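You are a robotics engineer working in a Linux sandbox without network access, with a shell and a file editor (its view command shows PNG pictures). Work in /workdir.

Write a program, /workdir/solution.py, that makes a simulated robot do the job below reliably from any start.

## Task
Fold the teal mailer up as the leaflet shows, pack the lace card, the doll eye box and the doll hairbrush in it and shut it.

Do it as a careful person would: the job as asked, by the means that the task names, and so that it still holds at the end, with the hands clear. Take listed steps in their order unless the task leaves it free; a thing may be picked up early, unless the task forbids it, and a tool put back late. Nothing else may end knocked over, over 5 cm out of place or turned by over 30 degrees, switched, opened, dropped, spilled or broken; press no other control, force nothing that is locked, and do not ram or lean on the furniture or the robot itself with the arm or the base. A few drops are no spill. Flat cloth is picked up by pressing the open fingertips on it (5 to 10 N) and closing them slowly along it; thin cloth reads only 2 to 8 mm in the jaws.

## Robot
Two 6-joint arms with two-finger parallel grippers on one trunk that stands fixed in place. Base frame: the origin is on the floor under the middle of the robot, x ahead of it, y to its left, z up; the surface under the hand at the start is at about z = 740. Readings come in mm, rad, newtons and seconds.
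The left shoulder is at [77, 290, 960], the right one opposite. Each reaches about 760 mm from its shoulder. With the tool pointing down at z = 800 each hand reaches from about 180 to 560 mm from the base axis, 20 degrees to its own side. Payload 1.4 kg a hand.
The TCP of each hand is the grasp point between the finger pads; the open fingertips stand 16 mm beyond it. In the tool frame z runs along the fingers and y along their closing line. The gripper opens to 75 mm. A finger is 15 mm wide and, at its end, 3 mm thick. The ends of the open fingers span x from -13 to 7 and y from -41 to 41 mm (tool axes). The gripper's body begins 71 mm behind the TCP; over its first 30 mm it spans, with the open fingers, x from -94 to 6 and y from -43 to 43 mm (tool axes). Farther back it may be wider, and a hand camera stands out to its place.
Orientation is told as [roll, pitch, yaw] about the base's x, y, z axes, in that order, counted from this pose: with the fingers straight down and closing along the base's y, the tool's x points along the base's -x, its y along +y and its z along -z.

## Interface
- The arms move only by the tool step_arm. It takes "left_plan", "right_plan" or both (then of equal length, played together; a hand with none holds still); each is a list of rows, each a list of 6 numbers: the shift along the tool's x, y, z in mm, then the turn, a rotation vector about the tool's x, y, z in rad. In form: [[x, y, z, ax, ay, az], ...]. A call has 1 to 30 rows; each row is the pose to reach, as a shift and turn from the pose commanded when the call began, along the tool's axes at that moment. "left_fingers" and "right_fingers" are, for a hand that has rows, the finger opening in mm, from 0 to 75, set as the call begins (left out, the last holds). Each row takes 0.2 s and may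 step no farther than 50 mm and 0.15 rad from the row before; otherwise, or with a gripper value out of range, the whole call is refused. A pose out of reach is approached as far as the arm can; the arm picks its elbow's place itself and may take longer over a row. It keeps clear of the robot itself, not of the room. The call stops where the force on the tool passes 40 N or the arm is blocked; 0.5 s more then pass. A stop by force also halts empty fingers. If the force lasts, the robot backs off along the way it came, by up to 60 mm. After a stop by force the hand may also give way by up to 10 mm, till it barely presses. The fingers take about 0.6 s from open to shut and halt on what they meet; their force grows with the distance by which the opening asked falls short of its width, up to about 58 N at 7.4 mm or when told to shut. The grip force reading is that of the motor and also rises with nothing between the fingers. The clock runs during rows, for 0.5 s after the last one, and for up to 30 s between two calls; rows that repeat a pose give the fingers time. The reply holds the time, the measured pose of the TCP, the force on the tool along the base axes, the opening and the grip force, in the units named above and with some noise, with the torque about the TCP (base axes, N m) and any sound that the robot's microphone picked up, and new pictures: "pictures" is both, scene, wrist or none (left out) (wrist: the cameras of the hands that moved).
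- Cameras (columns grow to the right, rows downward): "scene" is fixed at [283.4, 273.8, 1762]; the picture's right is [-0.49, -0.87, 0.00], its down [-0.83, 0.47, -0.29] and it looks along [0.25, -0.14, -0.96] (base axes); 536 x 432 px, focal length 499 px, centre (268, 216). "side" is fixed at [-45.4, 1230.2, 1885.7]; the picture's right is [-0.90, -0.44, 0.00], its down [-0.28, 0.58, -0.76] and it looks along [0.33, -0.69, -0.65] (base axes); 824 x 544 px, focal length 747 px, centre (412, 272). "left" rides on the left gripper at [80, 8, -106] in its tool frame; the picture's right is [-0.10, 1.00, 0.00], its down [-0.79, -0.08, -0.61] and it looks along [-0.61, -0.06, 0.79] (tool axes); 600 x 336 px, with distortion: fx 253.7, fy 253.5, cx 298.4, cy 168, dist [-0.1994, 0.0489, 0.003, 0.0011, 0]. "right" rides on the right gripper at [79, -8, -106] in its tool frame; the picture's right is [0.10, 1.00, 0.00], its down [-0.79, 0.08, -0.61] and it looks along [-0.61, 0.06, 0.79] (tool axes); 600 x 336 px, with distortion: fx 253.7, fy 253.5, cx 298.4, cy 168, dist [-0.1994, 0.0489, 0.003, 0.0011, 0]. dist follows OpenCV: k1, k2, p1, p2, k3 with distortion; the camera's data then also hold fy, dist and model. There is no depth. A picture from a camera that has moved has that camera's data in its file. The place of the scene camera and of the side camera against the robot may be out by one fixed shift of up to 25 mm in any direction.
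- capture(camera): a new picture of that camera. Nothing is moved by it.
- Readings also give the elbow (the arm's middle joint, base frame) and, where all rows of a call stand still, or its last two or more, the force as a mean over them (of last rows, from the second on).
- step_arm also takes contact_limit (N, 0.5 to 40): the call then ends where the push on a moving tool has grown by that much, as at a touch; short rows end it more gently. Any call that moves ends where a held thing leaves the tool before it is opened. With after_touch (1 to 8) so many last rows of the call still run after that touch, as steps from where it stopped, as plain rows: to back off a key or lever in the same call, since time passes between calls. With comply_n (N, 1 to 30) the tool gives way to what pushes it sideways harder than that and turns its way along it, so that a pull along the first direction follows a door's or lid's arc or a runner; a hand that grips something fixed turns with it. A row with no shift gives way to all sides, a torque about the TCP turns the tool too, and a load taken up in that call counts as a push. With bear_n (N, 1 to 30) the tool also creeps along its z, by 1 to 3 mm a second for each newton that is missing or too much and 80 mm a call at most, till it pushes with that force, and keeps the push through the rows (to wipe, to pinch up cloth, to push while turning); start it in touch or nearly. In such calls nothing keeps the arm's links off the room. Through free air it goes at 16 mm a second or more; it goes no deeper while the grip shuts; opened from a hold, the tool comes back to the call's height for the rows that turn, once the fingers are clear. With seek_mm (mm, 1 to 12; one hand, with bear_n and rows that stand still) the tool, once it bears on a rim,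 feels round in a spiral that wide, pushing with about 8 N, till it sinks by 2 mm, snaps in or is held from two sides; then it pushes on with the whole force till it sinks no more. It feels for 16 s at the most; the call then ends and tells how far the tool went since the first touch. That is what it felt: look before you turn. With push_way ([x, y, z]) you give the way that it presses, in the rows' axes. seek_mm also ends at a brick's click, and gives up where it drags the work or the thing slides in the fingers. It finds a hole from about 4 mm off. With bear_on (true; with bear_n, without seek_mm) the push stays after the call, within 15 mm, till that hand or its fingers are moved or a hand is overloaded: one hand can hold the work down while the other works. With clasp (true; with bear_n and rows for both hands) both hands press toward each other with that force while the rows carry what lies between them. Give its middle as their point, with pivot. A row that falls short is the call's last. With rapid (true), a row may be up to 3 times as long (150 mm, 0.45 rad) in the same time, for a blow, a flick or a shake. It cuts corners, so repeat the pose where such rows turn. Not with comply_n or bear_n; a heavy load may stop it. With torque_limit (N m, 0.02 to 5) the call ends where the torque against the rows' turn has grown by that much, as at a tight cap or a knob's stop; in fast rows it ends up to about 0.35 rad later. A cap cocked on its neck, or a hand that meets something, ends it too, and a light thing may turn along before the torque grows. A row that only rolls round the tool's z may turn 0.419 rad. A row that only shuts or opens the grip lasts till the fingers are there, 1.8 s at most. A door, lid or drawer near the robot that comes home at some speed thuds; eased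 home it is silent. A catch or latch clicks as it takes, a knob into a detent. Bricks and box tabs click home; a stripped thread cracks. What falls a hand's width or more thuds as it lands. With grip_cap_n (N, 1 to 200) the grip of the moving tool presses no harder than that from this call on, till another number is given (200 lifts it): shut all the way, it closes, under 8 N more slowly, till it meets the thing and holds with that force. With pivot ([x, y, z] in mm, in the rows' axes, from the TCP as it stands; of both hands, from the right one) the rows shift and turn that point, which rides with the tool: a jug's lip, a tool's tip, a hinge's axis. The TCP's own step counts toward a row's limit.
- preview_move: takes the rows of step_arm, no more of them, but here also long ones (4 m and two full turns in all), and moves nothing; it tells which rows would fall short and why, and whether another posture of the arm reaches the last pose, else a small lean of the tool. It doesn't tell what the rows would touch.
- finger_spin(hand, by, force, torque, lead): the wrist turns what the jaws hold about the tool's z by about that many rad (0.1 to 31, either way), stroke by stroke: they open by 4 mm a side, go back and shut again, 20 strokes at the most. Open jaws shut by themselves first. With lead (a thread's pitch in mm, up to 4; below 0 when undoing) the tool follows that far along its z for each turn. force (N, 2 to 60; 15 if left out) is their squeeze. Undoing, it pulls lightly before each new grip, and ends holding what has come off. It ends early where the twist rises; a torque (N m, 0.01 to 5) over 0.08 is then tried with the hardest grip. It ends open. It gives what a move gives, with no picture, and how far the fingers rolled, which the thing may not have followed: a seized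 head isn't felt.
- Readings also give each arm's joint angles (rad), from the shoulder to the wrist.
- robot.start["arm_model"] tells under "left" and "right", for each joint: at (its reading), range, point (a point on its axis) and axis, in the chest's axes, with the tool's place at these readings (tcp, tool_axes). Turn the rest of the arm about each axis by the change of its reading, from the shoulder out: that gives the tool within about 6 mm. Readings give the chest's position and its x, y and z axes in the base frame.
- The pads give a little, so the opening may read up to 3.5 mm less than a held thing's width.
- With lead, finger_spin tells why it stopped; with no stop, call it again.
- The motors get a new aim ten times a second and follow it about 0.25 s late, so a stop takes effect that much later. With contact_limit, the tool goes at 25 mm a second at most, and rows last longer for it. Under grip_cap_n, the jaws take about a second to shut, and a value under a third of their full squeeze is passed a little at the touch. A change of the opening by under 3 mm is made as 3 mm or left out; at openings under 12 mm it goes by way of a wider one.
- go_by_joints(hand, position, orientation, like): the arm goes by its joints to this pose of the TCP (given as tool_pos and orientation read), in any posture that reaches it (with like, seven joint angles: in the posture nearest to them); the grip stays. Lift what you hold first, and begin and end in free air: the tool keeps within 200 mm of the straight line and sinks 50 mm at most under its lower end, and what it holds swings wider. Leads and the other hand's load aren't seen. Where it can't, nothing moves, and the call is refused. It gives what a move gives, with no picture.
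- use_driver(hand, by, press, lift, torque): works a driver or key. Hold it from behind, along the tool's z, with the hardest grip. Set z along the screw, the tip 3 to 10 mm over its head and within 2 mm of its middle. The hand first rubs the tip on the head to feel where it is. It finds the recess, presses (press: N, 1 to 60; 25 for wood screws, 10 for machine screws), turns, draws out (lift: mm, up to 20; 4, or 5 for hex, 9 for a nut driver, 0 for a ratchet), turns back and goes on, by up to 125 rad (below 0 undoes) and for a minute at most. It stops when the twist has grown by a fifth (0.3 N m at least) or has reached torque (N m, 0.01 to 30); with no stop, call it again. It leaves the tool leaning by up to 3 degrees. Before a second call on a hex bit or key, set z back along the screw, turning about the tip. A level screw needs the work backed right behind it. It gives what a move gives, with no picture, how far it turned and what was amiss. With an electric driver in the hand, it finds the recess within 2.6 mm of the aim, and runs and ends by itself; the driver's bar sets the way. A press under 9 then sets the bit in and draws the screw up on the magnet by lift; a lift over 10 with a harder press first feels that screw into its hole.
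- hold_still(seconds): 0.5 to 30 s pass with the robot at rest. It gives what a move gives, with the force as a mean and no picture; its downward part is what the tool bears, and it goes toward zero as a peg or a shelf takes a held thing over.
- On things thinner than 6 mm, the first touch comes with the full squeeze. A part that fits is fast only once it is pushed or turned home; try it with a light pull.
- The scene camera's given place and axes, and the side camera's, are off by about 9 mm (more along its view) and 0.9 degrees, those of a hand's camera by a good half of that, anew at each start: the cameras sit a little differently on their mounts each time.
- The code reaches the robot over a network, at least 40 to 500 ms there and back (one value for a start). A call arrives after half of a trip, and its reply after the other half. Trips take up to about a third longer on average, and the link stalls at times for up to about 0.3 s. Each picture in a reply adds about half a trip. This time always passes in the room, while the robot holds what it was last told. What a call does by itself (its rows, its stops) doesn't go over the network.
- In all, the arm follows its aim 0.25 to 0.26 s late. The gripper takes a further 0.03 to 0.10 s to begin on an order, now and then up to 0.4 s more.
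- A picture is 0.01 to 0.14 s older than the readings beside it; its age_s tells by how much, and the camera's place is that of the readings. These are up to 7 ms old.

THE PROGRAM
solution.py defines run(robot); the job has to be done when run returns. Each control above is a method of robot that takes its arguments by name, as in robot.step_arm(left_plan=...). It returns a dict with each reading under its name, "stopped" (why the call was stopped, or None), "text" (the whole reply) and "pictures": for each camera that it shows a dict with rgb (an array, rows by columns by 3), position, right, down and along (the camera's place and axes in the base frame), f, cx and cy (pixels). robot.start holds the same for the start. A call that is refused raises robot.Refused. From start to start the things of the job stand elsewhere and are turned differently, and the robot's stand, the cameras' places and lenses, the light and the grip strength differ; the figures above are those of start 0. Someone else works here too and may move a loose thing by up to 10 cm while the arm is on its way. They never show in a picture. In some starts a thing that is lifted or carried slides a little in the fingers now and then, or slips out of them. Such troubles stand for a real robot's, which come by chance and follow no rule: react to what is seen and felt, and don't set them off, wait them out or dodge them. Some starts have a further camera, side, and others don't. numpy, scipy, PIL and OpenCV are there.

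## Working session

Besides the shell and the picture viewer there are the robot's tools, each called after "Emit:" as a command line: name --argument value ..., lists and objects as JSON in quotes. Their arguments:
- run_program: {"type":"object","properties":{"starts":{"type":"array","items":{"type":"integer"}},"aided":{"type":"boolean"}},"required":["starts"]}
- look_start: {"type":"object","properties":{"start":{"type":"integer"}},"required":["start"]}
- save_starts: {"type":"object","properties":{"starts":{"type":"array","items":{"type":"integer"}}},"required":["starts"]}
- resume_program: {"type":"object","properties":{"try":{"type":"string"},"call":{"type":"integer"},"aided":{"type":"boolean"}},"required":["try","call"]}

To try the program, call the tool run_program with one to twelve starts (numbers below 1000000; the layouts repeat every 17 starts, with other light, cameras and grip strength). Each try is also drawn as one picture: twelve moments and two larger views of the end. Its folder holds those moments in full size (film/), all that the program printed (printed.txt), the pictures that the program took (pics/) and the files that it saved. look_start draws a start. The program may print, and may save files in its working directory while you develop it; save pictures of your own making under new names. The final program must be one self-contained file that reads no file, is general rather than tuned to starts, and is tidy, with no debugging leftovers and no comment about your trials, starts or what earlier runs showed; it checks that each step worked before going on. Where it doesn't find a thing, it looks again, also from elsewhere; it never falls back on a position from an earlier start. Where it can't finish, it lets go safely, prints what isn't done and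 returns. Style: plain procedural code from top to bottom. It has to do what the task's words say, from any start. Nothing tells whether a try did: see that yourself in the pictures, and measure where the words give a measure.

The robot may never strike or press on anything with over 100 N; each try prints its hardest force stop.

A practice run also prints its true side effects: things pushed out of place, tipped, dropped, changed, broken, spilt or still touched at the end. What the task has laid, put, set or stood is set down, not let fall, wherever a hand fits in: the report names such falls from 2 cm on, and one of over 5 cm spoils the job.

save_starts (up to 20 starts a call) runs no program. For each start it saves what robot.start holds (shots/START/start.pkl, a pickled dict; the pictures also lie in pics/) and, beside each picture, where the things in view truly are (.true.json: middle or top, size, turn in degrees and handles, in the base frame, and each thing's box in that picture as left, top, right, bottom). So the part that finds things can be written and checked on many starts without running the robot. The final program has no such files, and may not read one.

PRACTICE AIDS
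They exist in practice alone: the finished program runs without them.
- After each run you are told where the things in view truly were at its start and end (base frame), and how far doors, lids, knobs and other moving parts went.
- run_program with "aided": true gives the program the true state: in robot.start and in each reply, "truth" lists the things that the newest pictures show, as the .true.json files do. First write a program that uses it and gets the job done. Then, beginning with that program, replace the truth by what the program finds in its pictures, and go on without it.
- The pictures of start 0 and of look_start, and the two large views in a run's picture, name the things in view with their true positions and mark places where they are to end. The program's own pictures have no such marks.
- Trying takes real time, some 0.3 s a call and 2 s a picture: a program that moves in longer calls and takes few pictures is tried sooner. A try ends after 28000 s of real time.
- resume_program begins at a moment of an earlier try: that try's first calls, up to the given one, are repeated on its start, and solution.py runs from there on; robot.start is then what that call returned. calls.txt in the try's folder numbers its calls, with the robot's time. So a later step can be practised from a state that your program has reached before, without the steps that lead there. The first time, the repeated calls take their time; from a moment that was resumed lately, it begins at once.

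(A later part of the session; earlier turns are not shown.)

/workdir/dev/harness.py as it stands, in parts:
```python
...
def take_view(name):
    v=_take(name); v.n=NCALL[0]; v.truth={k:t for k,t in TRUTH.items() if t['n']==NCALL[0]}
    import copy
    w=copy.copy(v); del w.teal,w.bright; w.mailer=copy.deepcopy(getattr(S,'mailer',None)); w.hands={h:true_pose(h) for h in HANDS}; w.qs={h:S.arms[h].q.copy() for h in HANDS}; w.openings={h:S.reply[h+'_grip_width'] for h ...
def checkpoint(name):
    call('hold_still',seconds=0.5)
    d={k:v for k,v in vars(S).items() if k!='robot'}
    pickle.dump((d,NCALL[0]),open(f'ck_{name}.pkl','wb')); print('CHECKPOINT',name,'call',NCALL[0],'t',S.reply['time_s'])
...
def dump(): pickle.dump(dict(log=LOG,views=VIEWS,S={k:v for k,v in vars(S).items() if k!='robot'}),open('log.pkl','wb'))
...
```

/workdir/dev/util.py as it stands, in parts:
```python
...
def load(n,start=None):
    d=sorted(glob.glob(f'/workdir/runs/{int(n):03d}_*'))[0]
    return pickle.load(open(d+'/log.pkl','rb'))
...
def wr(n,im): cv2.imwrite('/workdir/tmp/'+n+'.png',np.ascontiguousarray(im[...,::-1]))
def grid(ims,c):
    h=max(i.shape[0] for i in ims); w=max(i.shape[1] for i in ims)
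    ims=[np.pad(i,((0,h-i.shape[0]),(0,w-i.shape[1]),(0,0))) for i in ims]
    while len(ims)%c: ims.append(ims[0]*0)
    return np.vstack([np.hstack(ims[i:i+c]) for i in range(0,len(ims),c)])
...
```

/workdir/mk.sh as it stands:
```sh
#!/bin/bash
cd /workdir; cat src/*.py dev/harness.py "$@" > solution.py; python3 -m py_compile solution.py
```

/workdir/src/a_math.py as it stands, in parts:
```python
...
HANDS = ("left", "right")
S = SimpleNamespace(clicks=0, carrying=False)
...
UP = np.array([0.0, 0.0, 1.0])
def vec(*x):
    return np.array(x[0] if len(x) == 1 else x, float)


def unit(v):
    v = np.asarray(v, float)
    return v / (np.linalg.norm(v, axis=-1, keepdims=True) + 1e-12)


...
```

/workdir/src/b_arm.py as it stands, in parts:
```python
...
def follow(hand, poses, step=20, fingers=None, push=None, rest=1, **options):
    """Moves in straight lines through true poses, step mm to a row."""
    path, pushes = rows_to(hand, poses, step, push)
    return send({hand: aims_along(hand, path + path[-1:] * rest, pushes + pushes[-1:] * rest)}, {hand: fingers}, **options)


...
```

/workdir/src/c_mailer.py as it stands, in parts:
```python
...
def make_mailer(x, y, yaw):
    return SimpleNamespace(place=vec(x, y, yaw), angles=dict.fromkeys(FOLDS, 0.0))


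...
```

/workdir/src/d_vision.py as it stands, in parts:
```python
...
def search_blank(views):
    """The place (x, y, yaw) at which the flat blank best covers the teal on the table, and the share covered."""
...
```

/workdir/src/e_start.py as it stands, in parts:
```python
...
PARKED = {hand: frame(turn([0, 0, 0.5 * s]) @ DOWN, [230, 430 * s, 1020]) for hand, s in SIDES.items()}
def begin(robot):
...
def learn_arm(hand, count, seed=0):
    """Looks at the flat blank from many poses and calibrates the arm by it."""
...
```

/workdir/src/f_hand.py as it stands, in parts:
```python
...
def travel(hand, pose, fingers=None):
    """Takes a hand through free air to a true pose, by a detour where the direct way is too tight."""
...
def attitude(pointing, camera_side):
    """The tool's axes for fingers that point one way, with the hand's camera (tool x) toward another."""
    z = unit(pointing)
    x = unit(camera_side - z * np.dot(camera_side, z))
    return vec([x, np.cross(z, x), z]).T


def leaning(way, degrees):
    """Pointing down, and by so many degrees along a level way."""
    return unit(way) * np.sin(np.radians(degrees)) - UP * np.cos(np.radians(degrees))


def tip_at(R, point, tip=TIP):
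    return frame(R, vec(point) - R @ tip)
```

View /workdir/tmp/a.png

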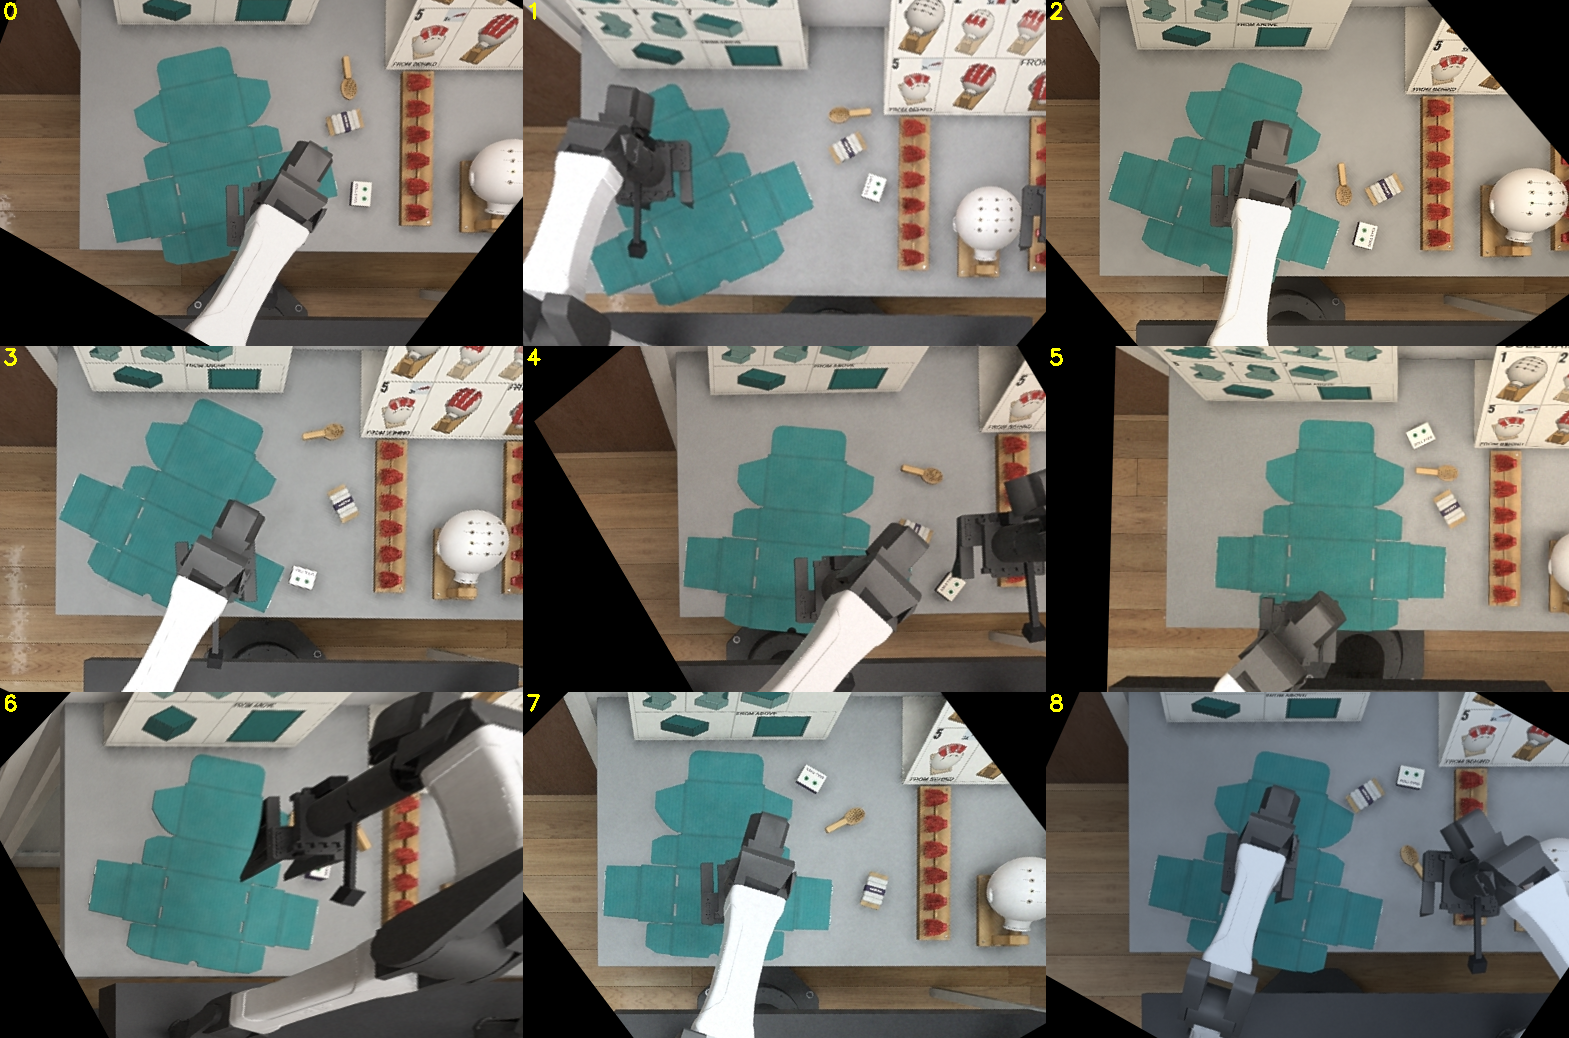

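View /workdir/tmp/b.png

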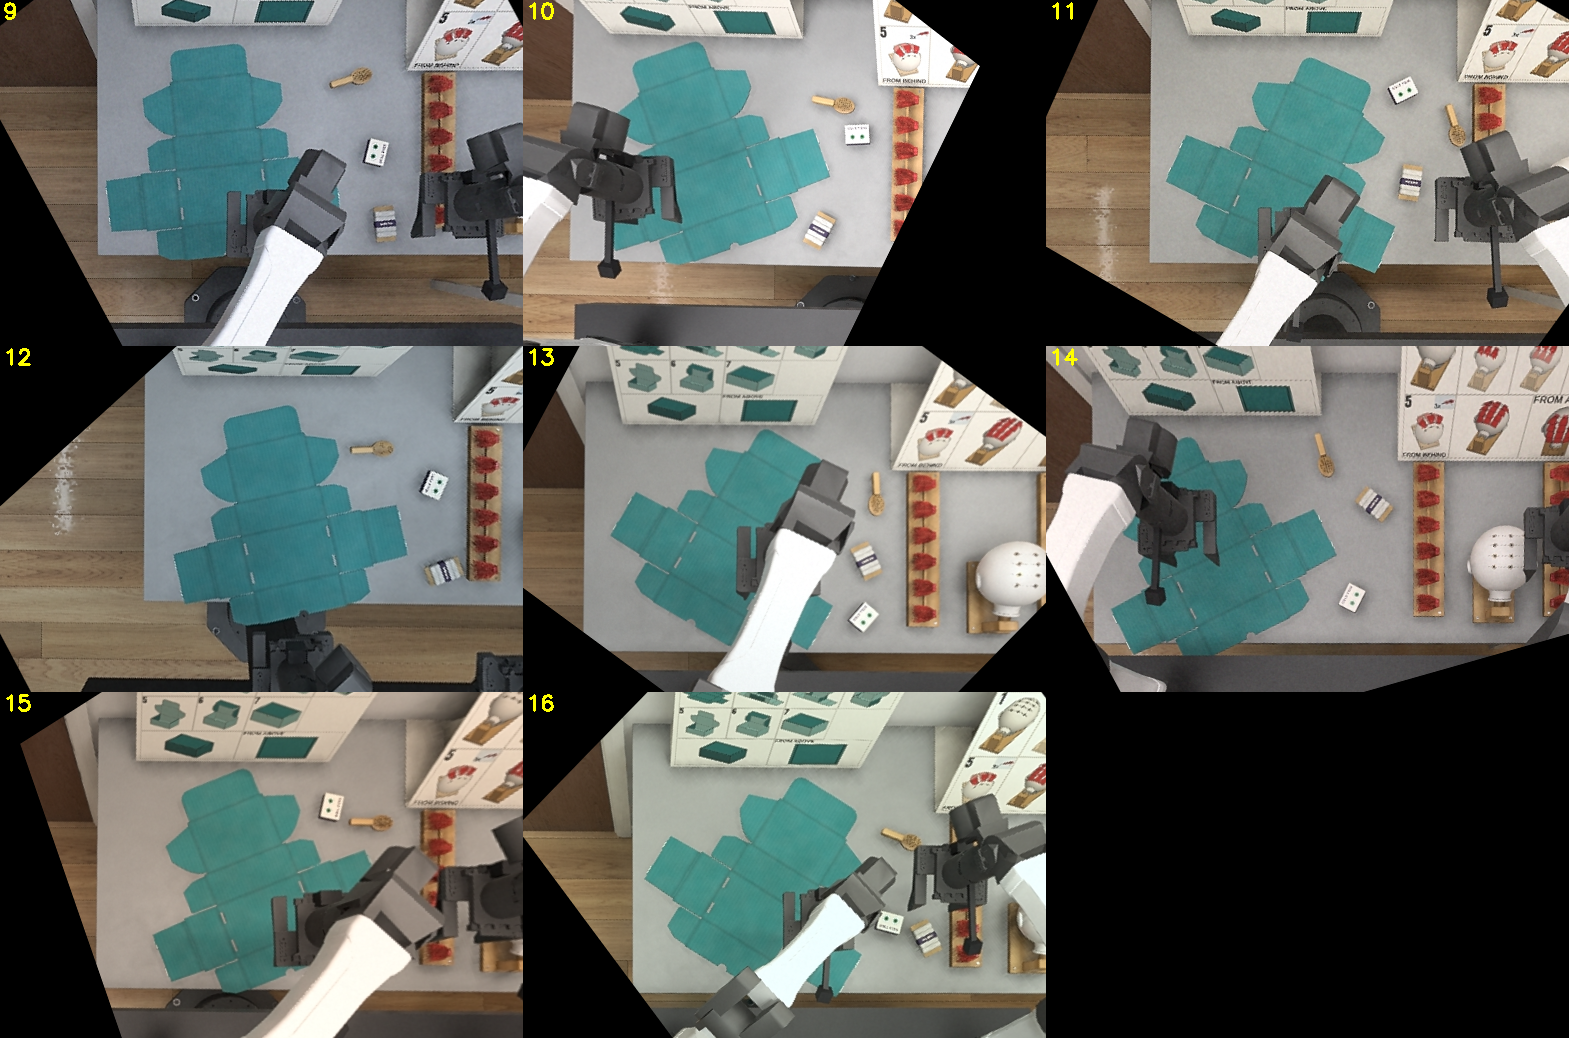

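```bash
cd /workdir && cat > tmp/lay2.py <<'E'
exec(open('/workdir/dev/off.py').read())
import json
A={}
for n in range(17):
    T={}
    for f in glob.glob(f'shots/{n}/pics/*.true.json'):
        j=json.load(open(f)); j=j if isinstance(j,list) else j.get('things',j)
        for t in j: T[t['name']]=t
    for k,t in T.items():
        if 'teal mailer ' not in k and k not in('lace card','doll eye box','doll hairbrush','teal mailer'): A.setdefault(k,[]).append((n,t.get('centre'),t.get('size'),t.get('yaw')))
for k,v in A.items(): print(k,len(v),v[:3])
ims=[]
for n in range(17):
    d=pickle.load(open(f'shots/{n}/start.pkl','rb'))
    for c in ('right','left','side'):
        j=json.load(open(f'shots/{n}/pics/000_{c}.true.json')); j=j if isinstance(j,list) else j.get('things',j)
        for t in j:
            if t['name'] in('lace card','doll eye box','doll hairbrush'):
                x0,y0,x1,y1=t['box']
                if max(x1-x0,y1-y0)>62 and c!='side':
                    im=d['pictures'][c]['rgb']; cx,cy=(x0+x1)//2,(y0+y1)//2
                    im=np.pad(im,((70,70),(70,70),(0,0)))[cy+15:cy+125,cx+15:cx+125]
                    ims.append(cv2.resize(im,None,fx=2.3,fy=2.3,interpolation=cv2.INTER_CUBIC))
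print(len(ims)); wr('a',grid(ims[:18],6))
E
python3 tmp/lay2.py
```

```text
pinned hair strip 17 [(0, [441.0, -546.0, 756.0], [28.0, 46.0, 21.0], 0.0), (1, [453.0, -496.0, 756.0], [28.0, 46.0, 21.0], 0.0), (2, [559.0, -496.0, 756.0], [28.0, 46.0, 21.0], 0.0)]
cracked eye 1 [(13, [350.0, -690.0, 757.0], [24.0, 24.0, 35.0], -90.0)]Traceback (most recent call last):
  File "/workdir/tmp/lay2.py", line 19, in <module>
    x0,y0,x1,y1=t['box']
                ~^^^^^^^
KeyError: 'box'
```

View /workdir/tmp/a.png

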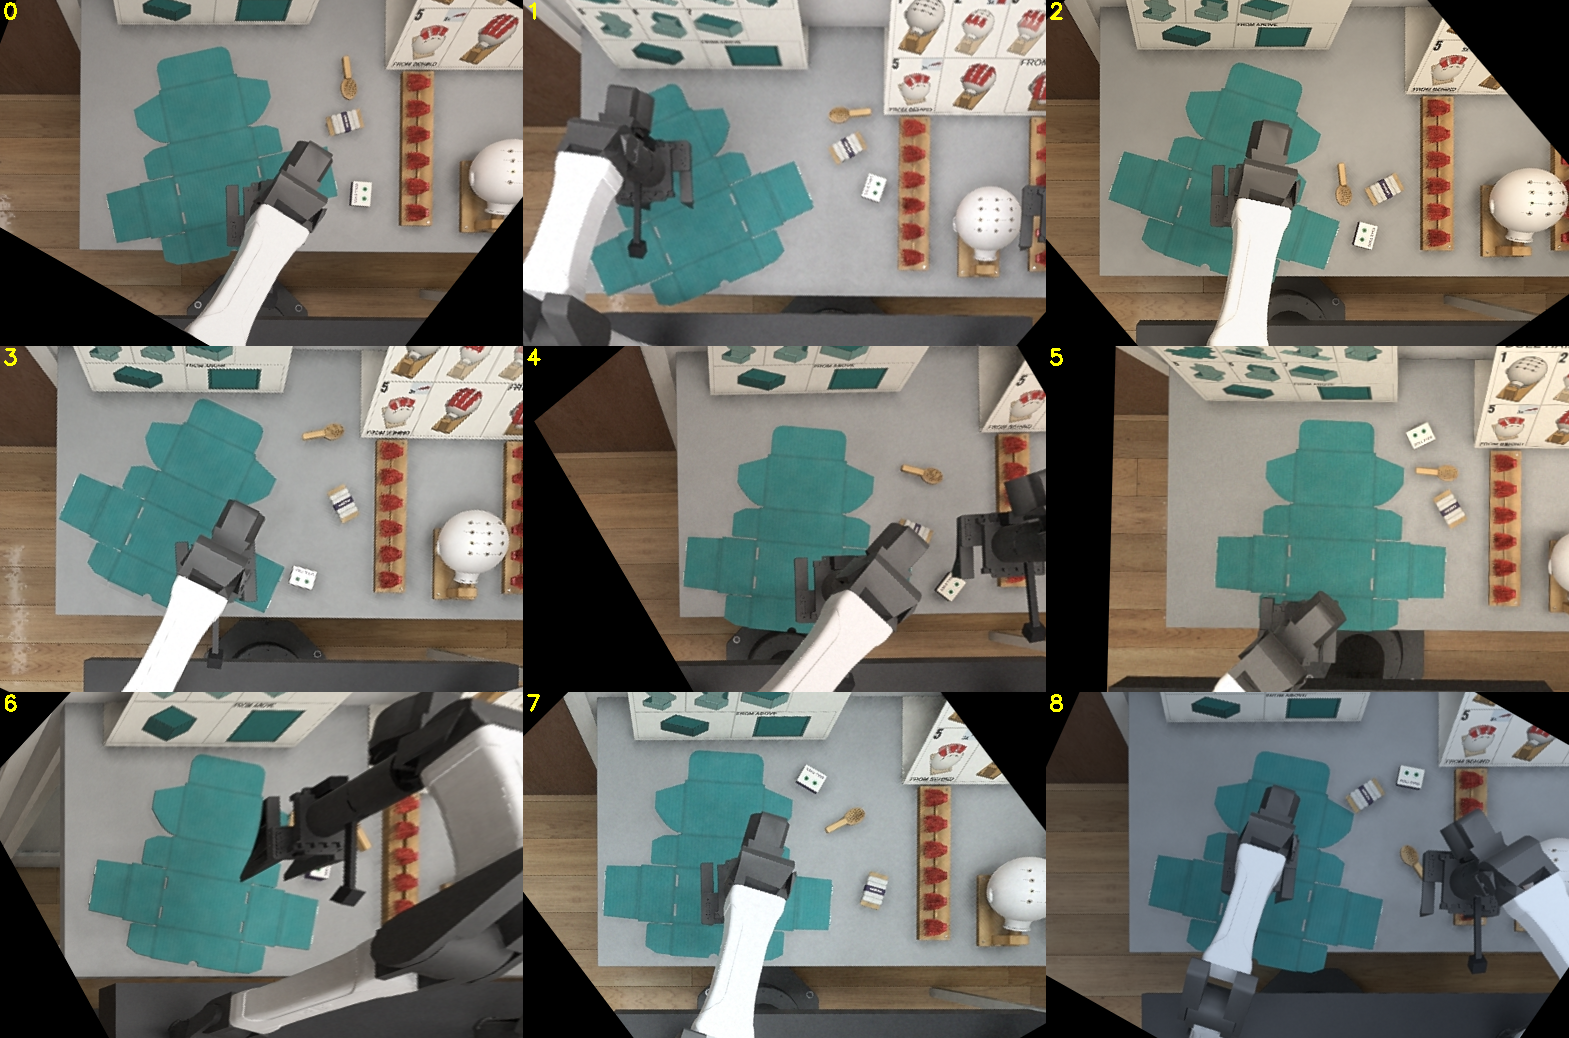

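```bash
cd /workdir && cat dev/e2.py dev/e3.py dev/e4.py; cat runs/004_start5/printed.txt | head -40; cat runs/004_start5/calls.txt | head -12
```

```text
def main(robot):
    begin(robot)
    place,score=search_blank([take_view('scene')]); print(place,score)
    S.mailer=make_mailer(*place); S.stays=[place]
    for h in HANDS:
        print(learn_arm(h,12).T); follow(h,[PARKED[h]],step=45)
    for h in HANDS: e=S.arms[h].errors; print(e[:18]*1000,e[18:21],e[21:24]*1000,e[24:27],e[27:]*1000)
    print(S.stand[:3],S.stand[3:]*1000,S.mailer.place[:2],np.degrees(S.mailer.place[2]))
    checkpoint('cal')
def main(robot):
    restore(robot,4,'cal')
    h='left'; X,Y=vec(1,0,0),vec(0,1,0)
    for way,deg,cam,p in [(X,0,-X,(430,320)),(X,30,-X,(480,320)),(X,55,-X,(560,320)),(-X,30,-X,(330,320)),(Y,30,-X,(430,320)),(Y,55,-X,(430,340)),(-Y,45,-X,(430,300))]:
        R=attitude(leaning(way,deg),cam)
        follow(h,[tip_at(R,[*p,790])],fingers=0); follow(h,[tip_at(R,[*p,752])],step=10); settle(h)
        print(way,deg,'above',apply(true_pose(h),TIP)-[*p,752],S.reply[h+'_contact_force'])
        for dz,F in ((0,2),(-2,5),(-2,10),(-2,2)):
            follow(h,[tip_at(R,[*p,740+dz])],step=3,push=-F*UP,rest=3)
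            a=S.arms[h]; M,ax,pt=forward(a,a.q)
            print('   F',F,apply(true_pose(h),TIP)-[*p,740],S.reply[h+'_contact_force'],S.reply[h+'_torque'],(a.aim-a.q)*1000,np.cross(ax,apply(M,TIP)-pt)[:,2])
        follow(h,[tip_at(R,[*p,790])])
def main(robot):
    restore(robot,4,'cal')
    B=on_table(*S.mailer.place); U,V=B[:3,0],B[:3,1]; W=lambda *p:apply(B,p)
    h='left'
    for u,v,hinge,phi,w,F,amax,phi2,hu in [(0,248.2,175,0,0,8,80,0,0),(92,151.5,94.5,0,0,8,60,0,55),(-92,151.5,94.5,0,0,8,40,35,-80),(0,248.2,175,0,0,8,30,40,0)]:
        R=attitude(-UP,-U)
        follow('right',[tip_at(R,W(hu,-70,30))],step=40,fingers=0); follow('right',[tip_at(R,W(hu,-70,6))],step=10); follow('right',[tip_at(R,W(hu,-70,2))]*2,step=2,push=[0*UP,-12*UP])
        R=attitude(leaning(-V,phi),-U); c=vec(-.7,w/2 if w else -3.3,16); hz=(3.3 if w else 6.6)*np.sin(np.radians(phi))
        follow(h,[tip_at(R,W(u,v+10,80),c)],step=40,fingers=w); follow(h,[tip_at(R,W(u,v+10,8),c)],step=15); settle(h)
        follow(h,[tip_at(R,W(u,v+6,hz),c)],step=2,push=-.5*UP)
        rep=lambda s:print(s,apply(inverse(B)@true_pose(h),c),S.reply[h+'_contact_force'],angles((h,)))
        follow(h,[tip_at(R,W(u,v,hz),c)]*2,step=2,push=[-1.5*UP,-F*V-1.5*UP]); rep('edge')
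        L=v-hinge
        aa=np.radians(np.linspace(0,amax,12)[1:])
        follow(h,[tip_at(attitude(leaning(-V,phi+(phi2-phi)*a/aa[-1]),-U),W(u,hinge+L*np.cos(a),hz+L*np.sin(a)),c) for a in aa],step=10,push=[-F*(V*np.cos(a)+UP*np.sin(a))+.5*UP for a in aa]); rep(amax)
        G=S.arms[h].goal.copy(); G[:3,3]+=V*20+UP*10; follow(h,[G],step=5); G=G.copy(); G[:3,3]+=V*50+UP*20; follow(h,[G]); rep('free')
        R=attitude(-UP,-U); follow('right',[tip_at(R,W(hu,-70,30))],step=10)
[375.   25.   -0.1] 0.9905689358711243
[[1.6 2.4 1.2 2.6 1.5 1.7 3.6 2.5 3.  1.8 1.1 1.3]
 [0.  1.3 0.  1.3 0.  1.2 0.  1.2 0.  1.1 0.  1.2]]
[[1.9 2.6 1.2 2.9 1.3 1.8 3.5 2.4 2.9 1.8 1.1 1.2 1.7 1.3 1.2 0.6 1.2 1.6 1.  1.  2.5 1.4 1.4 1.2]
 [0.  1.3 0.  1.3 0.  1.2 0.  1.2 0.  1.2 0.  1.2 0.  1.3 0.  1.2 0.  1.3 0.  1.2 0.  1.1 0.9 1.2]]
[  1.2   4.8  -2.8   9.9  14.1 -34.8   0.    0.9   1.6   9.4   8.9   0.    2.8   1.3   0.4   0.8   0.8   0.7] [-0.   0.2  0.7] [ 0.2  0.9 -0. ] [-1.9  3.5  4.4] [-2.9 -2.5  0.5]
[ -1.4  11.1  -5.8   8.6 -19.5  52.1   0.    0.6   1.5   3.9   8.4  -0.    2.7   1.    0.8   0.8   1.6   0.5] [ 0.  -0.2 -0.7] [-1.8 -1.  -0.1] [-6.3 -0.8 10.1] [ 1.1 -0.5  2. ]
[-0.  -0.  -2.5] [ -0.3 -17.9   0. ] [381.9  22.9] -1.9171495963470568
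CHECKPOINT cal call 81 t 123.2
real 49 cpu 6
1 1.0 s go_by_joints
2 3.6 s step_arm
3 4.4 s go_by_joints
4 6.1 s step_arm
5 6.2 s capture
6 12.2 s step_arm
7 13.2 s hold_still
8 13.3 s capture
9 15.3 s step_arm
10 16.4 s hold_still
11 16.6 s capture
12 19.4 s step_arm
```

```bash
cd /workdir && cat > dev/e19.py <<'E'
def main(robot):
    begin(robot)
    for t in robot.start['truth']: TRUTH[t['name']]=t
    place,score=search_blank([take_view('scene')])
    S.mailer=make_mailer(*place); S.stays=[place]
    for h in HANDS:
        sz=learn_arm(h,12); follow(h,[PARKED[h]],step=45)
    m=TRUTH['teal mailer']
    print(round(score,2),len(S.sightings),'max',sz.max(0),'place',S.mailer.place[:2]-m['centre'][:2],round(np.degrees(S.mailer.place[2])-90-m['yaw'],1),S.stand[2].round(1),S.stand[3:]*1000)
    take_view('scene')
    if 'side' in robot.start['pictures']: take_view('side')
    checkpoint('cal')
    for k in ('lace card','doll eye box','doll hairbrush'):
        p=vec(TRUTH[k]['centre']); d=unit((p-[60,-300,0])*[1,1,0]); r=np.hypot(*(p[:2]-[60,-300]))
        R=attitude(leaning(d,np.interp(r,(450,680),(10,45))),-d)
        travel('right',tip_at(R,p-70*R[:,2]+10*UP),75); take_view('right')
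    dump()
E
./mk.sh dev/e19.py
```

```text
(no output)
```

Emit:
run_program --starts '[0,1,2,3,7,8,9,11,12,14,15,16]' --aided true

```text
start 0: the program crashed; ended at 7 s after 5 calls; force stops 0; side effects: none; picture: runs/057_start0/film.png
truly, at the start (base frame, mm): teal mailer middle [423.0, 164.0, 741.0], turned -78.0 degrees; lace card middle [583.0, -103.0, 748.0], turned 105.0 degrees; teal mailer inside top [427.0, 165.0, 743.0], turned -78.0 degrees; doll eye box middle [426.0, -138.0, 748.0], turned 176.0 degrees; doll hairbrush middle [680.0, -109.0, 748.0], turned -172.0 degrees; teal mailer front wall middle [328.0, 143.0, 741.0], turned to 0.0 degrees (shut 90.0, open 0.0); teal mailer right front ear middle [356.0, 24.0, 741.0], turned to -0.0 degrees (shut 90.0, open 0.0); teal mailer left front ear middle [302.0, 263.0, 741.0], turned to -0.0 degrees (shut 90.0, open 0.0); teal mailer right outer wall middle [453.0, 33.0, 741.0], turned to -0.0 degrees (shut 90.0, open 0.0); pinned hair strip middle [385.0, -546.0, 756.0], turned 0.0 degrees; teal mailer right wall top middle [461.0, -6.0, 741.0], turned to 0.0 degrees (shut 90.0, open 0.0); teal mailer left outer wall middle [394.0, 296.0, 741.0], turned to 0.0 degrees (shut 90.0, open 0.0); pinned hair strip middle [441.0, -546.0, 756.0], turned 0.0 degrees; teal mailer back wall middle [519.0, 186.0, 741.0], turned to -0.0 degrees (shut 90.0, open 0.0); teal mailer right inner wall middle [470.0, -45.0, 741.0], turned to 0.0 degrees (shut 90.0, open 0.0); teal mailer left wall top middle [386.0, 335.0, 741.0], turned to 0.0 degrees (shut 90.0, open 0.0)
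truly, at the end (base frame, mm): teal mailer middle [423.0, 164.0, 741.0], turned -78.0 degrees; lace card middle [583.0, -103.0, 748.0], turned 105.0 degrees; teal mailer inside top [427.0, 165.0, 743.0], turned -78.0 degrees; doll eye box middle [426.0, -138.0, 748.0], turned 176.0 degrees; doll hairbrush middle [680.0, -109.0, 748.0], turned -172.0 degrees; teal mailer left inner wall middle [377.0, 373.0, 741.0], turned to 0.0 degrees (shut 90.0, open 0.0); pinned hair strip middle [385.0, -546.0, 756.0], turned 0.0 degrees; teal mailer left wall top middle [386.0, 335.0, 741.0], turned to 0.0 degrees (shut 90.0, open 0.0); teal mailer left front ear middle [302.0, 263.0, 741.0], turned to -0.0 degrees (shut 90.0, open 0.0); teal mailer left outer wall middle [394.0, 296.0, 741.0], turned to 0.0 degrees (shut 90.0, open 0.0); pinned hair strip middle [441.0, -546.0, 756.0], turned 0.0 degrees; pinned hair strip middle [385.0, -258.0, 756.0], turned -180.0 degrees; pinned hair strip middle [441.0, -258.0, 756.0], turned -180.0 degrees; pinned hair strip middle [497.0, -546.0, 756.0], turned 0.0 degrees; teal mailer left back ear middle [491.0, 305.0, 741.0], turned to 0.0 degrees (shut 90.0, open 0.0); teal mailer front wall middle [328.0, 143.0, 741.0], turned to 0.0 degrees (shut 90.0, open 0.0)
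truly, parts that move: teal mailer front wall turns from 90 (shut) to 0 (open) degrees: 0 at the start, 0 to 0 on the way, 0 at the end; teal mailer right front ear turns from 90 (shut) to 0 (open) degrees: -0 at the start, -0 to -0 on the way, -0 at the end; teal mailer left front ear turns from 90 (shut) to 0 (open) degrees: -0 at the start, -0 to -0 on the way, -0 at the end; teal mailer right outer wall turns from 90 (shut) to 0 (open) degrees: -0 at the start, -0 to -0 on the way, -0 at the end; teal mailer right wall top turns from 90 (shut) to 0 (open) degrees: 0 at the start, 0 to 0 on the way, 0 at the end; teal mailer left outer wall turns from 90 (shut) to 0 (open) degrees: 0 at the start, 0 to 0 on the way, 0 at the end; teal mailer back wall turns from 90 (shut) to 0 (open) degrees: -0 at the start, -0 to -0 on the way, -0 at the end; teal mailer right inner wall turns from 90 (shut) to 0 (open) degrees: 0 at the start, 0 to 0 on the way, 0 at the end
real 2 cpu 0
Traceback (most recent call last):
  File "solution.py", line 1403, in run
    try: main(robot)
         ~~~~^^^^^^^
  File "solution.py", line 1424, in main
    place,score=search_blank([take_view('scene')])
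                              ~~~~~~~~~^^^^^^^^^
  File "solution.py", line 1382, in take_view
    v=_take(name); v.n=NCALL[0]; v.truth={k:t for k,t in TRUTH.items() if t['n']==NCALL[0]}
                                                                          ~^^^^^
KeyError: 'n'

start 1: the program crashed; ended at 6 s after 5 calls; force stops 0; side effects: none; picture: runs/057_start1/film.png
truly, at the start (base frame, mm): teal mailer middle [345.0, 260.0, 741.0], turned -66.0 degrees; lace card middle [525.0, -63.0, 748.0], turned 119.0 degrees; teal mailer inside top [349.0, 262.0, 743.0], turned -66.0 degrees; doll eye box middle [437.0, -122.0, 748.0], turned 161.0 degrees; doll hairbrush middle [600.0, -67.0, 748.0], turned 96.0 degrees; pinned hair strip middle [285.0, -496.0, 756.0], turned 0.0 degrees; pinned hair strip middle [341.0, -496.0, 756.0], turned 0.0 degrees; teal mailer back wall middle [435.0, 300.0, 741.0], turned to -0.0 degrees (shut 90.0, open 0.0); pinned hair strip middle [397.0, -496.0, 756.0], turned 0.0 degrees; teal mailer front wall middle [256.0, 221.0, 741.0], turned to 0.0 degrees (shut 90.0, open 0.0); teal mailer right outer wall middle [399.0, 137.0, 741.0], turned to -0.0 degrees (shut 90.0, open 0.0); teal mailer right back ear middle [483.0, 187.0, 741.0], turned to 0.0 degrees (shut 90.0, open 0.0); teal mailer left outer wall middle [291.0, 384.0, 741.0], turned to 0.0 degrees (shut 90.0, open 0.0); pinned hair strip middle [453.0, -496.0, 756.0], turned 0.0 degrees; teal mailer right front ear middle [306.0, 109.0, 741.0], turned to -0.0 degrees (shut 90.0, open 0.0); teal mailer left back ear middle [384.0, 412.0, 741.0], turned to 0.0 degrees (shut 90.0, open 0.0)
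truly, at the end (base frame, mm): teal mailer middle [345.0, 260.0, 741.0], turned -66.0 degrees; lace card middle [525.0, -63.0, 748.0], turned 119.0 degrees; teal mailer inside top [349.0, 262.0, 743.0], turned -66.0 degrees; doll eye box middle [437.0, -122.0, 748.0], turned 161.0 degrees; doll hairbrush middle [600.0, -67.0, 748.0], turned 96.0 degrees; pinned hair strip middle [285.0, -496.0, 756.0], turned 0.0 degrees; teal mailer left inner wall middle [259.0, 456.0, 741.0], turned to 0.0 degrees (shut 90.0, open 0.0); teal mailer left wall top middle [275.0, 421.0, 741.0], turned to 0.0 degrees (shut 90.0, open 0.0); pinned hair strip middle [341.0, -496.0, 756.0], turned 0.0 degrees; teal mailer left outer wall middle [291.0, 384.0, 741.0], turned to 0.0 degrees (shut 90.0, open 0.0); teal mailer left front ear middle [207.0, 334.0, 741.0], turned to -0.0 degrees (shut 90.0, open 0.0); pinned hair strip middle [397.0, -496.0, 756.0], turned 0.0 degrees; teal mailer left back ear middle [384.0, 412.0, 741.0], turned to 0.0 degrees (shut 90.0, open 0.0); pinned hair strip middle [285.0, -208.0, 756.0], turned 180.0 degrees; pinned hair strip middle [453.0, -496.0, 756.0], turned 0.0 degrees; teal mailer front wall middle [256.0, 221.0, 741.0], turned to 0.0 degrees (shut 90.0, open 0.0)
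truly, parts that move: teal mailer back wall turns from 90 (shut) to 0 (open) degrees: -0 at the start, -0 to -0 on the way, -0 at the end; teal mailer front wall turns from 90 (shut) to 0 (open) degrees: 0 at the start, 0 to 0 on the way, 0 at the end; teal mailer right outer wall turns from 90 (shut) to 0 (open) degrees: -0 at the start, -0 to -0 on the way, -0 at the end; teal mailer right back ear turns from 90 (shut) to 0 (open) degrees: 0 at the start, 0 to 0 on the way, 0 at the end; teal mailer left outer wall turns from 90 (shut) to 0 (open) degrees: 0 at the start, 0 to 0 on the way, 0 at the end; teal mailer right front ear turns from 90 (shut) to 0 (open) degrees: -0 at the start, -0 to -0 on the way, -0 at the end; teal mailer left back ear turns from 90 (shut) to 0 (open) degrees: 0 at the start, 0 to 0 on the way, 0 at the end; teal mailer left inner wall turns from 90 (shut) to 0 (open) degrees: 0 at the start, 0 to 0 on the way, 0 at the end
real 2 cpu 0
Traceback (most recent call last):
  File "solution.py", line 1403, in run
    try: main(robot)
         ~~~~^^^^^^^
  File "solution.py", line 1424, in main
    place,score=search_blank([take_view('scene')])
                              ~~~~~~~~~^^^^^^^^^
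  File "solution.py", line 1382, in take_view
    v=_take(name); v.n=NCALL[0]; v.truth={k:t for k,t in TRUTH.items() if t['n']==NCALL[0]}
                                                                          ~^^^^^
KeyError: 'n'

start 2: the program crashed; ended at 8 s after 5 calls; force stops 0; side effects: none; picture: runs/057_start2/film.png
truly, at the start (base frame, mm): teal mailer middle [395.0, 256.0, 741.0], turned -108.0 degrees; lace card middle [441.0, -95.0, 748.0], turned -62.0 degrees; teal mailer inside top [398.0, 254.0, 743.0], turned -108.0 degrees; doll eye box middle [340.0, -52.0, 748.0], turned -15.0 degrees; doll hairbrush middle [452.0, -4.0, 748.0], turned -174.0 degrees; pinned hair strip middle [391.0, -496.0, 756.0], turned 0.0 degrees; pinned hair strip middle [335.0, -496.0, 756.0], turned 0.0 degrees; pinned hair strip middle [447.0, -496.0, 756.0], turned 0.0 degrees; teal mailer front wall middle [302.0, 286.0, 741.0], turned to 0.0 degrees (shut 90.0, open 0.0); teal mailer right outer wall middle [353.0, 127.0, 741.0], turned to -0.0 degrees (shut 90.0, open 0.0); pinned hair strip middle [503.0, -496.0, 756.0], turned 0.0 degrees; teal mailer right front ear middle [265.0, 169.0, 741.0], turned to -0.0 degrees (shut 90.0, open 0.0); teal mailer back wall middle [488.0, 225.0, 741.0], turned to -0.0 degrees (shut 90.0, open 0.0); teal mailer right wall top middle [341.0, 89.0, 741.0], turned to 0.0 degrees (shut 90.0, open 0.0); teal mailer right back ear middle [449.0, 109.0, 741.0], turned to 0.0 degrees (shut 90.0, open 0.0); pinned hair strip middle [559.0, -496.0, 756.0], turned 0.0 degrees
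truly, at the end (base frame, mm): teal mailer middle [395.0, 256.0, 741.0], turned -108.0 degrees; lace card middle [441.0, -95.0, 748.0], turned -62.0 degrees; teal mailer inside top [398.0, 254.0, 743.0], turned -108.0 degrees; doll eye box middle [340.0, -52.0, 748.0], turned -15.0 degrees; doll hairbrush middle [452.0, -4.0, 748.0], turned -174.0 degrees; pinned hair strip middle [335.0, -496.0, 756.0], turned 0.0 degrees; teal mailer left front ear middle [341.0, 402.0, 741.0], turned to -0.0 degrees (shut 90.0, open 0.0); pinned hair strip middle [391.0, -496.0, 756.0], turned 0.0 degrees; teal mailer front wall middle [302.0, 286.0, 741.0], turned to 0.0 degrees (shut 90.0, open 0.0); pinned hair strip middle [447.0, -496.0, 756.0], turned 0.0 degrees; pinned hair strip middle [335.0, -208.0, 756.0], turned -180.0 degrees; teal mailer left outer wall middle [436.0, 384.0, 741.0], turned to 0.0 degrees (shut 90.0, open 0.0); teal mailer left wall top middle [449.0, 422.0, 741.0], turned to 0.0 degrees (shut 90.0, open 0.0); teal mailer left inner wall middle [461.0, 459.0, 741.0], turned to 0.0 degrees (shut 90.0, open 0.0); pinned hair strip middle [391.0, -208.0, 756.0], turned -180.0 degrees; pinned hair strip middle [503.0, -496.0, 756.0], turned 0.0 degrees
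truly, parts that move: teal mailer front wall turns from 90 (shut) to 0 (open) degrees: 0 at the start, 0 to 0 on the way, 0 at the end; teal mailer right outer wall turns from 90 (shut) to 0 (open) degrees: -0 at the start, -0 to -0 on the way, -0 at the end; teal mailer right front ear turns from 90 (shut) to 0 (open) degrees: -0 at the start, -0 to -0 on the way, -0 at the end; teal mailer back wall turns from 90 (shut) to 0 (open) degrees: -0 at the start, -0 to -0 on the way, -0 at the end; teal mailer right wall top turns from 90 (shut) to 0 (open) degrees: 0 at the start, 0 to 0 on the way, 0 at the end; teal mailer right back ear turns from 90 (shut) to 0 (open) degrees: 0 at the start, 0 to 0 on the way, 0 at the end; teal mailer left front ear turns from 90 (shut) to 0 (open) degrees: -0 at the start, -0 to -0 on the way, -0 at the end; teal mailer left outer wall turns from 90 (shut) to 0 (open) degrees: 0 at the start, 0 to 0 on the way, 0 at the end
real 3 cpu 0
Traceback (most recent call last):
  File "solution.py", line 1403, in run
    try: main(robot)
         ~~~~^^^^^^^
  File "solution.py", line 1424, in main
    place,score=search_blank([take_view('scene')])
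                              ~~~~~~~~~^^^^^^^^^
  File "solution.py", line 1382, in take_view
    v=_take(name); v.n=NCALL[0]; v.truth={k:t for k,t in TRUTH.items() if t['n']==NCALL[0]}
                                                                          ~^^^^^
KeyError: 'n'

start 3: the program crashed; ended at 6 s after 5 calls; force stops 0; side effects: none; picture: runs/057_start3/film.png
truly, at the start (base frame, mm): teal mailer middle [411.0, 272.0, 741.0], turned -114.0 degrees; lace card middle [502.0, -104.0, 748.0], turned -152.0 degrees; teal mailer inside top [414.0, 271.0, 743.0], turned -114.0 degrees; doll eye box middle [338.0, -16.0, 748.0], turned 75.0 degrees; doll hairbrush middle [656.0, -59.0, 748.0], turned -79.0 degrees; pinned hair strip middle [391.0, -496.0, 756.0], turned 0.0 degrees; pinned hair strip middle [335.0, -496.0, 756.0], turned 0.0 degrees; pinned hair strip middle [447.0, -496.0, 756.0], turned 0.0 degrees; pinned hair strip middle [503.0, -496.0, 756.0], turned 0.0 degrees; teal mailer right front ear middle [273.0, 200.0, 741.0], turned to -0.0 degrees (shut 90.0, open 0.0); teal mailer right outer wall middle [356.0, 149.0, 741.0], turned to -0.0 degrees (shut 90.0, open 0.0); teal mailer right wall top middle [340.0, 113.0, 741.0], turned to 0.0 degrees (shut 90.0, open 0.0); teal mailer right inner wall middle [324.0, 77.0, 741.0], turned to 0.0 degrees (shut 90.0, open 0.0); pinned hair strip middle [559.0, -496.0, 756.0], turned 0.0 degrees; teal mailer front wall middle [321.0, 312.0, 741.0], turned to 0.0 degrees (shut 90.0, open 0.0); teal mailer right back ear middle [449.0, 121.0, 741.0], turned to 0.0 degrees (shut 90.0, open 0.0)
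truly, at the end (base frame, mm): teal mailer middle [411.0, 272.0, 741.0], turned -114.0 degrees; lace card middle [502.0, -104.0, 748.0], turned -152.0 degrees; teal mailer inside top [414.0, 271.0, 743.0], turned -114.0 degrees; doll eye box middle [338.0, -16.0, 748.0], turned 75.0 degrees; doll hairbrush middle [656.0, -59.0, 748.0], turned -79.0 degrees; pinned hair strip middle [335.0, -496.0, 756.0], turned 0.0 degrees; teal mailer left front ear middle [372.0, 424.0, 741.0], turned to -0.0 degrees (shut 90.0, open 0.0); pinned hair strip middle [391.0, -496.0, 756.0], turned 0.0 degrees; teal mailer front wall middle [321.0, 312.0, 741.0], turned to 0.0 degrees (shut 90.0, open 0.0); pinned hair strip middle [447.0, -496.0, 756.0], turned 0.0 degrees; pinned hair strip middle [335.0, -208.0, 756.0], turned -180.0 degrees; teal mailer left outer wall middle [466.0, 396.0, 741.0], turned to 0.0 degrees (shut 90.0, open 0.0); teal mailer right front ear middle [273.0, 200.0, 741.0], turned to -0.0 degrees (shut 90.0, open 0.0); teal mailer left wall top middle [482.0, 432.0, 741.0], turned to 0.0 degrees (shut 90.0, open 0.0); pinned hair strip middle [391.0, -208.0, 756.0], turned -180.0 degrees; pinned hair strip middle [503.0, -496.0, 756.0], turned 0.0 degrees
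truly, parts that move: teal mailer right front ear turns from 90 (shut) to 0 (open) degrees: -0 at the start, -0 to -0 on the way, -0 at the end; teal mailer right outer wall turns from 90 (shut) to 0 (open) degrees: -0 at the start, -0 to -0 on the way, -0 at the end; teal mailer right wall top turns from 90 (shut) to 0 (open) degrees: 0 at the start, 0 to 0 on the way, 0 at the end; teal mailer right inner wall turns from 90 (shut) to 0 (open) degrees: 0 at the start, 0 to 0 on the way, 0 at the end; teal mailer front wall turns from 90 (shut) to 0 (open) degrees: 0 at the start, 0 to 0 on the way, 0 at the end; teal mailer right back ear turns from 90 (shut) to 0 (open) degrees: 0 at the start, 0 to 0 on the way, 0 at the end; teal mailer left front ear turns from 90 (shut) to 0 (open) degrees: -0 at the start, -0 to -0 on the way, -0 at the end; teal mailer left outer wall turns from 90 (shut) to 0 (open) degrees: 0 at the start, 0 to 0 on the way, 0 at the end
real 2 cpu 0
Traceback (most recent call last):
  File "solution.py", line 1403, in run
    try: main(robot)
         ~~~~^^^^^^^
  File "solution.py", line 1424, in main
    place,score=search_blank([take_view('scene')])
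                              ~~~~~~~~~^^^^^^^^^
  File "solution.py", line 1382, in take_view
    v=_take(name); v.n=NCALL[0]; v.truth={k:t for k,t in TRUTH.items() if t['n']==NCALL[0]}
                                                                          ~^^^^^
KeyError: 'n'

start 7: the program crashed; ended at 7 s after 5 calls; force stops 0; side effects: none; picture: runs/057_start7/film.png
truly, at the start (base frame, mm): teal mailer middle [402.0, 214.0, 741.0], turned -94.0 degrees; lace card middle [416.0, -129.0, 748.0], turned 164.0 degrees; teal mailer inside top [406.0, 214.0, 743.0], turned -94.0 degrees; doll eye box middle [659.0, 10.0, 748.0], turned 60.0 degrees; doll hairbrush middle [569.0, -65.0, 748.0], turned -63.0 degrees; pinned hair strip middle [335.0, -546.0, 756.0], turned 0.0 degrees; pinned hair strip middle [391.0, -546.0, 756.0], turned 0.0 degrees; teal mailer front wall middle [304.0, 220.0, 741.0], turned to 0.0 degrees (shut 90.0, open 0.0); pinned hair strip middle [447.0, -546.0, 756.0], turned 0.0 degrees; teal mailer right front ear middle [297.0, 98.0, 741.0], turned to -0.0 degrees (shut 90.0, open 0.0); pinned hair strip middle [503.0, -546.0, 756.0], turned 0.0 degrees; teal mailer right outer wall middle [393.0, 79.0, 741.0], turned to -0.0 degrees (shut 90.0, open 0.0); teal mailer left front ear middle [313.0, 342.0, 741.0], turned to -0.0 degrees (shut 90.0, open 0.0); teal mailer back wall middle [499.0, 207.0, 741.0], turned to -0.0 degrees (shut 90.0, open 0.0); teal mailer left outer wall middle [410.0, 349.0, 741.0], turned to 0.0 degrees (shut 90.0, open 0.0); teal mailer right wall top middle [390.0, 39.0, 741.0], turned to 0.0 degrees (shut 90.0, open 0.0)
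truly, at the end (base frame, mm): teal mailer middle [402.0, 214.0, 741.0], turned -94.0 degrees; lace card middle [416.0, -129.0, 748.0], turned 164.0 degrees; teal mailer inside top [406.0, 214.0, 743.0], turned -94.0 degrees; doll eye box middle [659.0, 10.0, 748.0], turned 60.0 degrees; doll hairbrush middle [569.0, -65.0, 748.0], turned -63.0 degrees; teal mailer left front ear middle [313.0, 342.0, 741.0], turned to -0.0 degrees (shut 90.0, open 0.0); pinned hair strip middle [335.0, -546.0, 756.0], turned 0.0 degrees; pinned hair strip middle [335.0, -258.0, 756.0], turned 180.0 degrees; pinned hair strip middle [391.0, -546.0, 756.0], turned 0.0 degrees; teal mailer left inner wall middle [416.0, 427.0, 741.0], turned to 0.0 degrees (shut 90.0, open 0.0); teal mailer left wall top middle [413.0, 388.0, 741.0], turned to 0.0 degrees (shut 90.0, open 0.0); teal mailer left outer wall middle [410.0, 349.0, 741.0], turned to 0.0 degrees (shut 90.0, open 0.0); pinned hair strip middle [391.0, -258.0, 756.0], turned -180.0 degrees; teal mailer front wall middle [304.0, 220.0, 741.0], turned to 0.0 degrees (shut 90.0, open 0.0); pinned hair strip middle [447.0, -546.0, 756.0], turned 0.0 degrees; pinned hair strip middle [447.0, -258.0, 756.0], turned -180.0 degrees
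truly, parts that move: teal mailer front wall turns from 90 (shut) to 0 (open) degrees: 0 at the start, 0 to 0 on the way, 0 at the end; teal mailer right front ear turns from 90 (shut) to 0 (open) degrees: -0 at the start, -0 to -0 on the way, -0 at the end; teal mailer right outer wall turns from 90 (shut) to 0 (open) degrees: -0 at the start, -0 to -0 on the way, -0 at the end; teal mailer left front ear turns from 90 (shut) to 0 (open) degrees: -0 at the start, -0 to -0 on the way, -0 at the end; teal mailer back wall turns from 90 (shut) to 0 (open) degrees: -0 at the start, -0 to -0 on the way, -0 at the end; teal mailer left outer wall turns from 90 (shut) to 0 (open) degrees: 0 at the start, 0 to 0 on the way, 0 at the end; teal mailer right wall top turns from 90 (shut) to 0 (open) degrees: 0 at the start, 0 to 0 on the way, 0 at the end; teal mailer left inner wall turns from 90 (shut) to 0 (open) degrees: 0 at the start, 0 to 0 on the way, 0 at the end
real 2 cpu 0
Traceback (most recent call last):
  File "solution.py", line 1403, in run
    try: main(robot)
         ~~~~^^^^^^^
  File "solution.py", line 1424, in main
    place,score=search_blank([take_view('scene')])
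                              ~~~~~~~~~^^^^^^^^^
  File "solution.py", line 1382, in take_view
    v=_take(name); v.n=NCALL[0]; v.truth={k:t for k,t in TRUTH.items() if t['n']==NCALL[0]}
                                                                          ~^^^^^
KeyError: 'n'

start 8: the program crashed; ended at 6 s after 5 calls; force stops 0; side effects: none; picture: runs/057_start8/film.png
truly, at the start (base frame, mm): teal mailer middle [358.0, 182.0, 741.0], turned -101.0 degrees; lace card middle [587.0, -33.0, 748.0], turned 124.0 degrees; teal mailer inside top [362.0, 181.0, 743.0], turned -101.0 degrees; doll eye box middle [625.0, -129.0, 748.0], turned -101.0 degrees; doll hairbrush middle [439.0, -142.0, 748.0], turned 34.0 degrees; teal mailer front wall middle [262.0, 201.0, 741.0], turned to 0.0 degrees (shut 90.0, open 0.0); teal mailer left outer wall middle [385.0, 314.0, 741.0], turned to 0.0 degrees (shut 90.0, open 0.0); teal mailer back wall middle [454.0, 163.0, 741.0], turned to -0.0 degrees (shut 90.0, open 0.0); teal mailer left front ear middle [287.0, 321.0, 741.0], turned to -0.0 degrees (shut 90.0, open 0.0); teal mailer left wall top middle [392.0, 353.0, 741.0], turned to 0.0 degrees (shut 90.0, open 0.0); teal mailer left back ear middle [477.0, 283.0, 741.0], turned to 0.0 degrees (shut 90.0, open 0.0); teal mailer right outer wall middle [332.0, 50.0, 741.0], turned to 0.0 degrees (shut 90.0, open 0.0); teal mailer right front ear middle [239.0, 81.0, 741.0], turned to -0.0 degrees (shut 90.0, open 0.0); teal mailer right inner wall middle [316.0, -28.0, 741.0], turned to 0.0 degrees (shut 90.0, open 0.0); pinned hair strip middle [335.0, -258.0, 756.0], turned 180.0 degrees; teal mailer right back ear middle [429.0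, 43.0, 741.0], turned to 0.0 degrees (shut 90.0, open 0.0)
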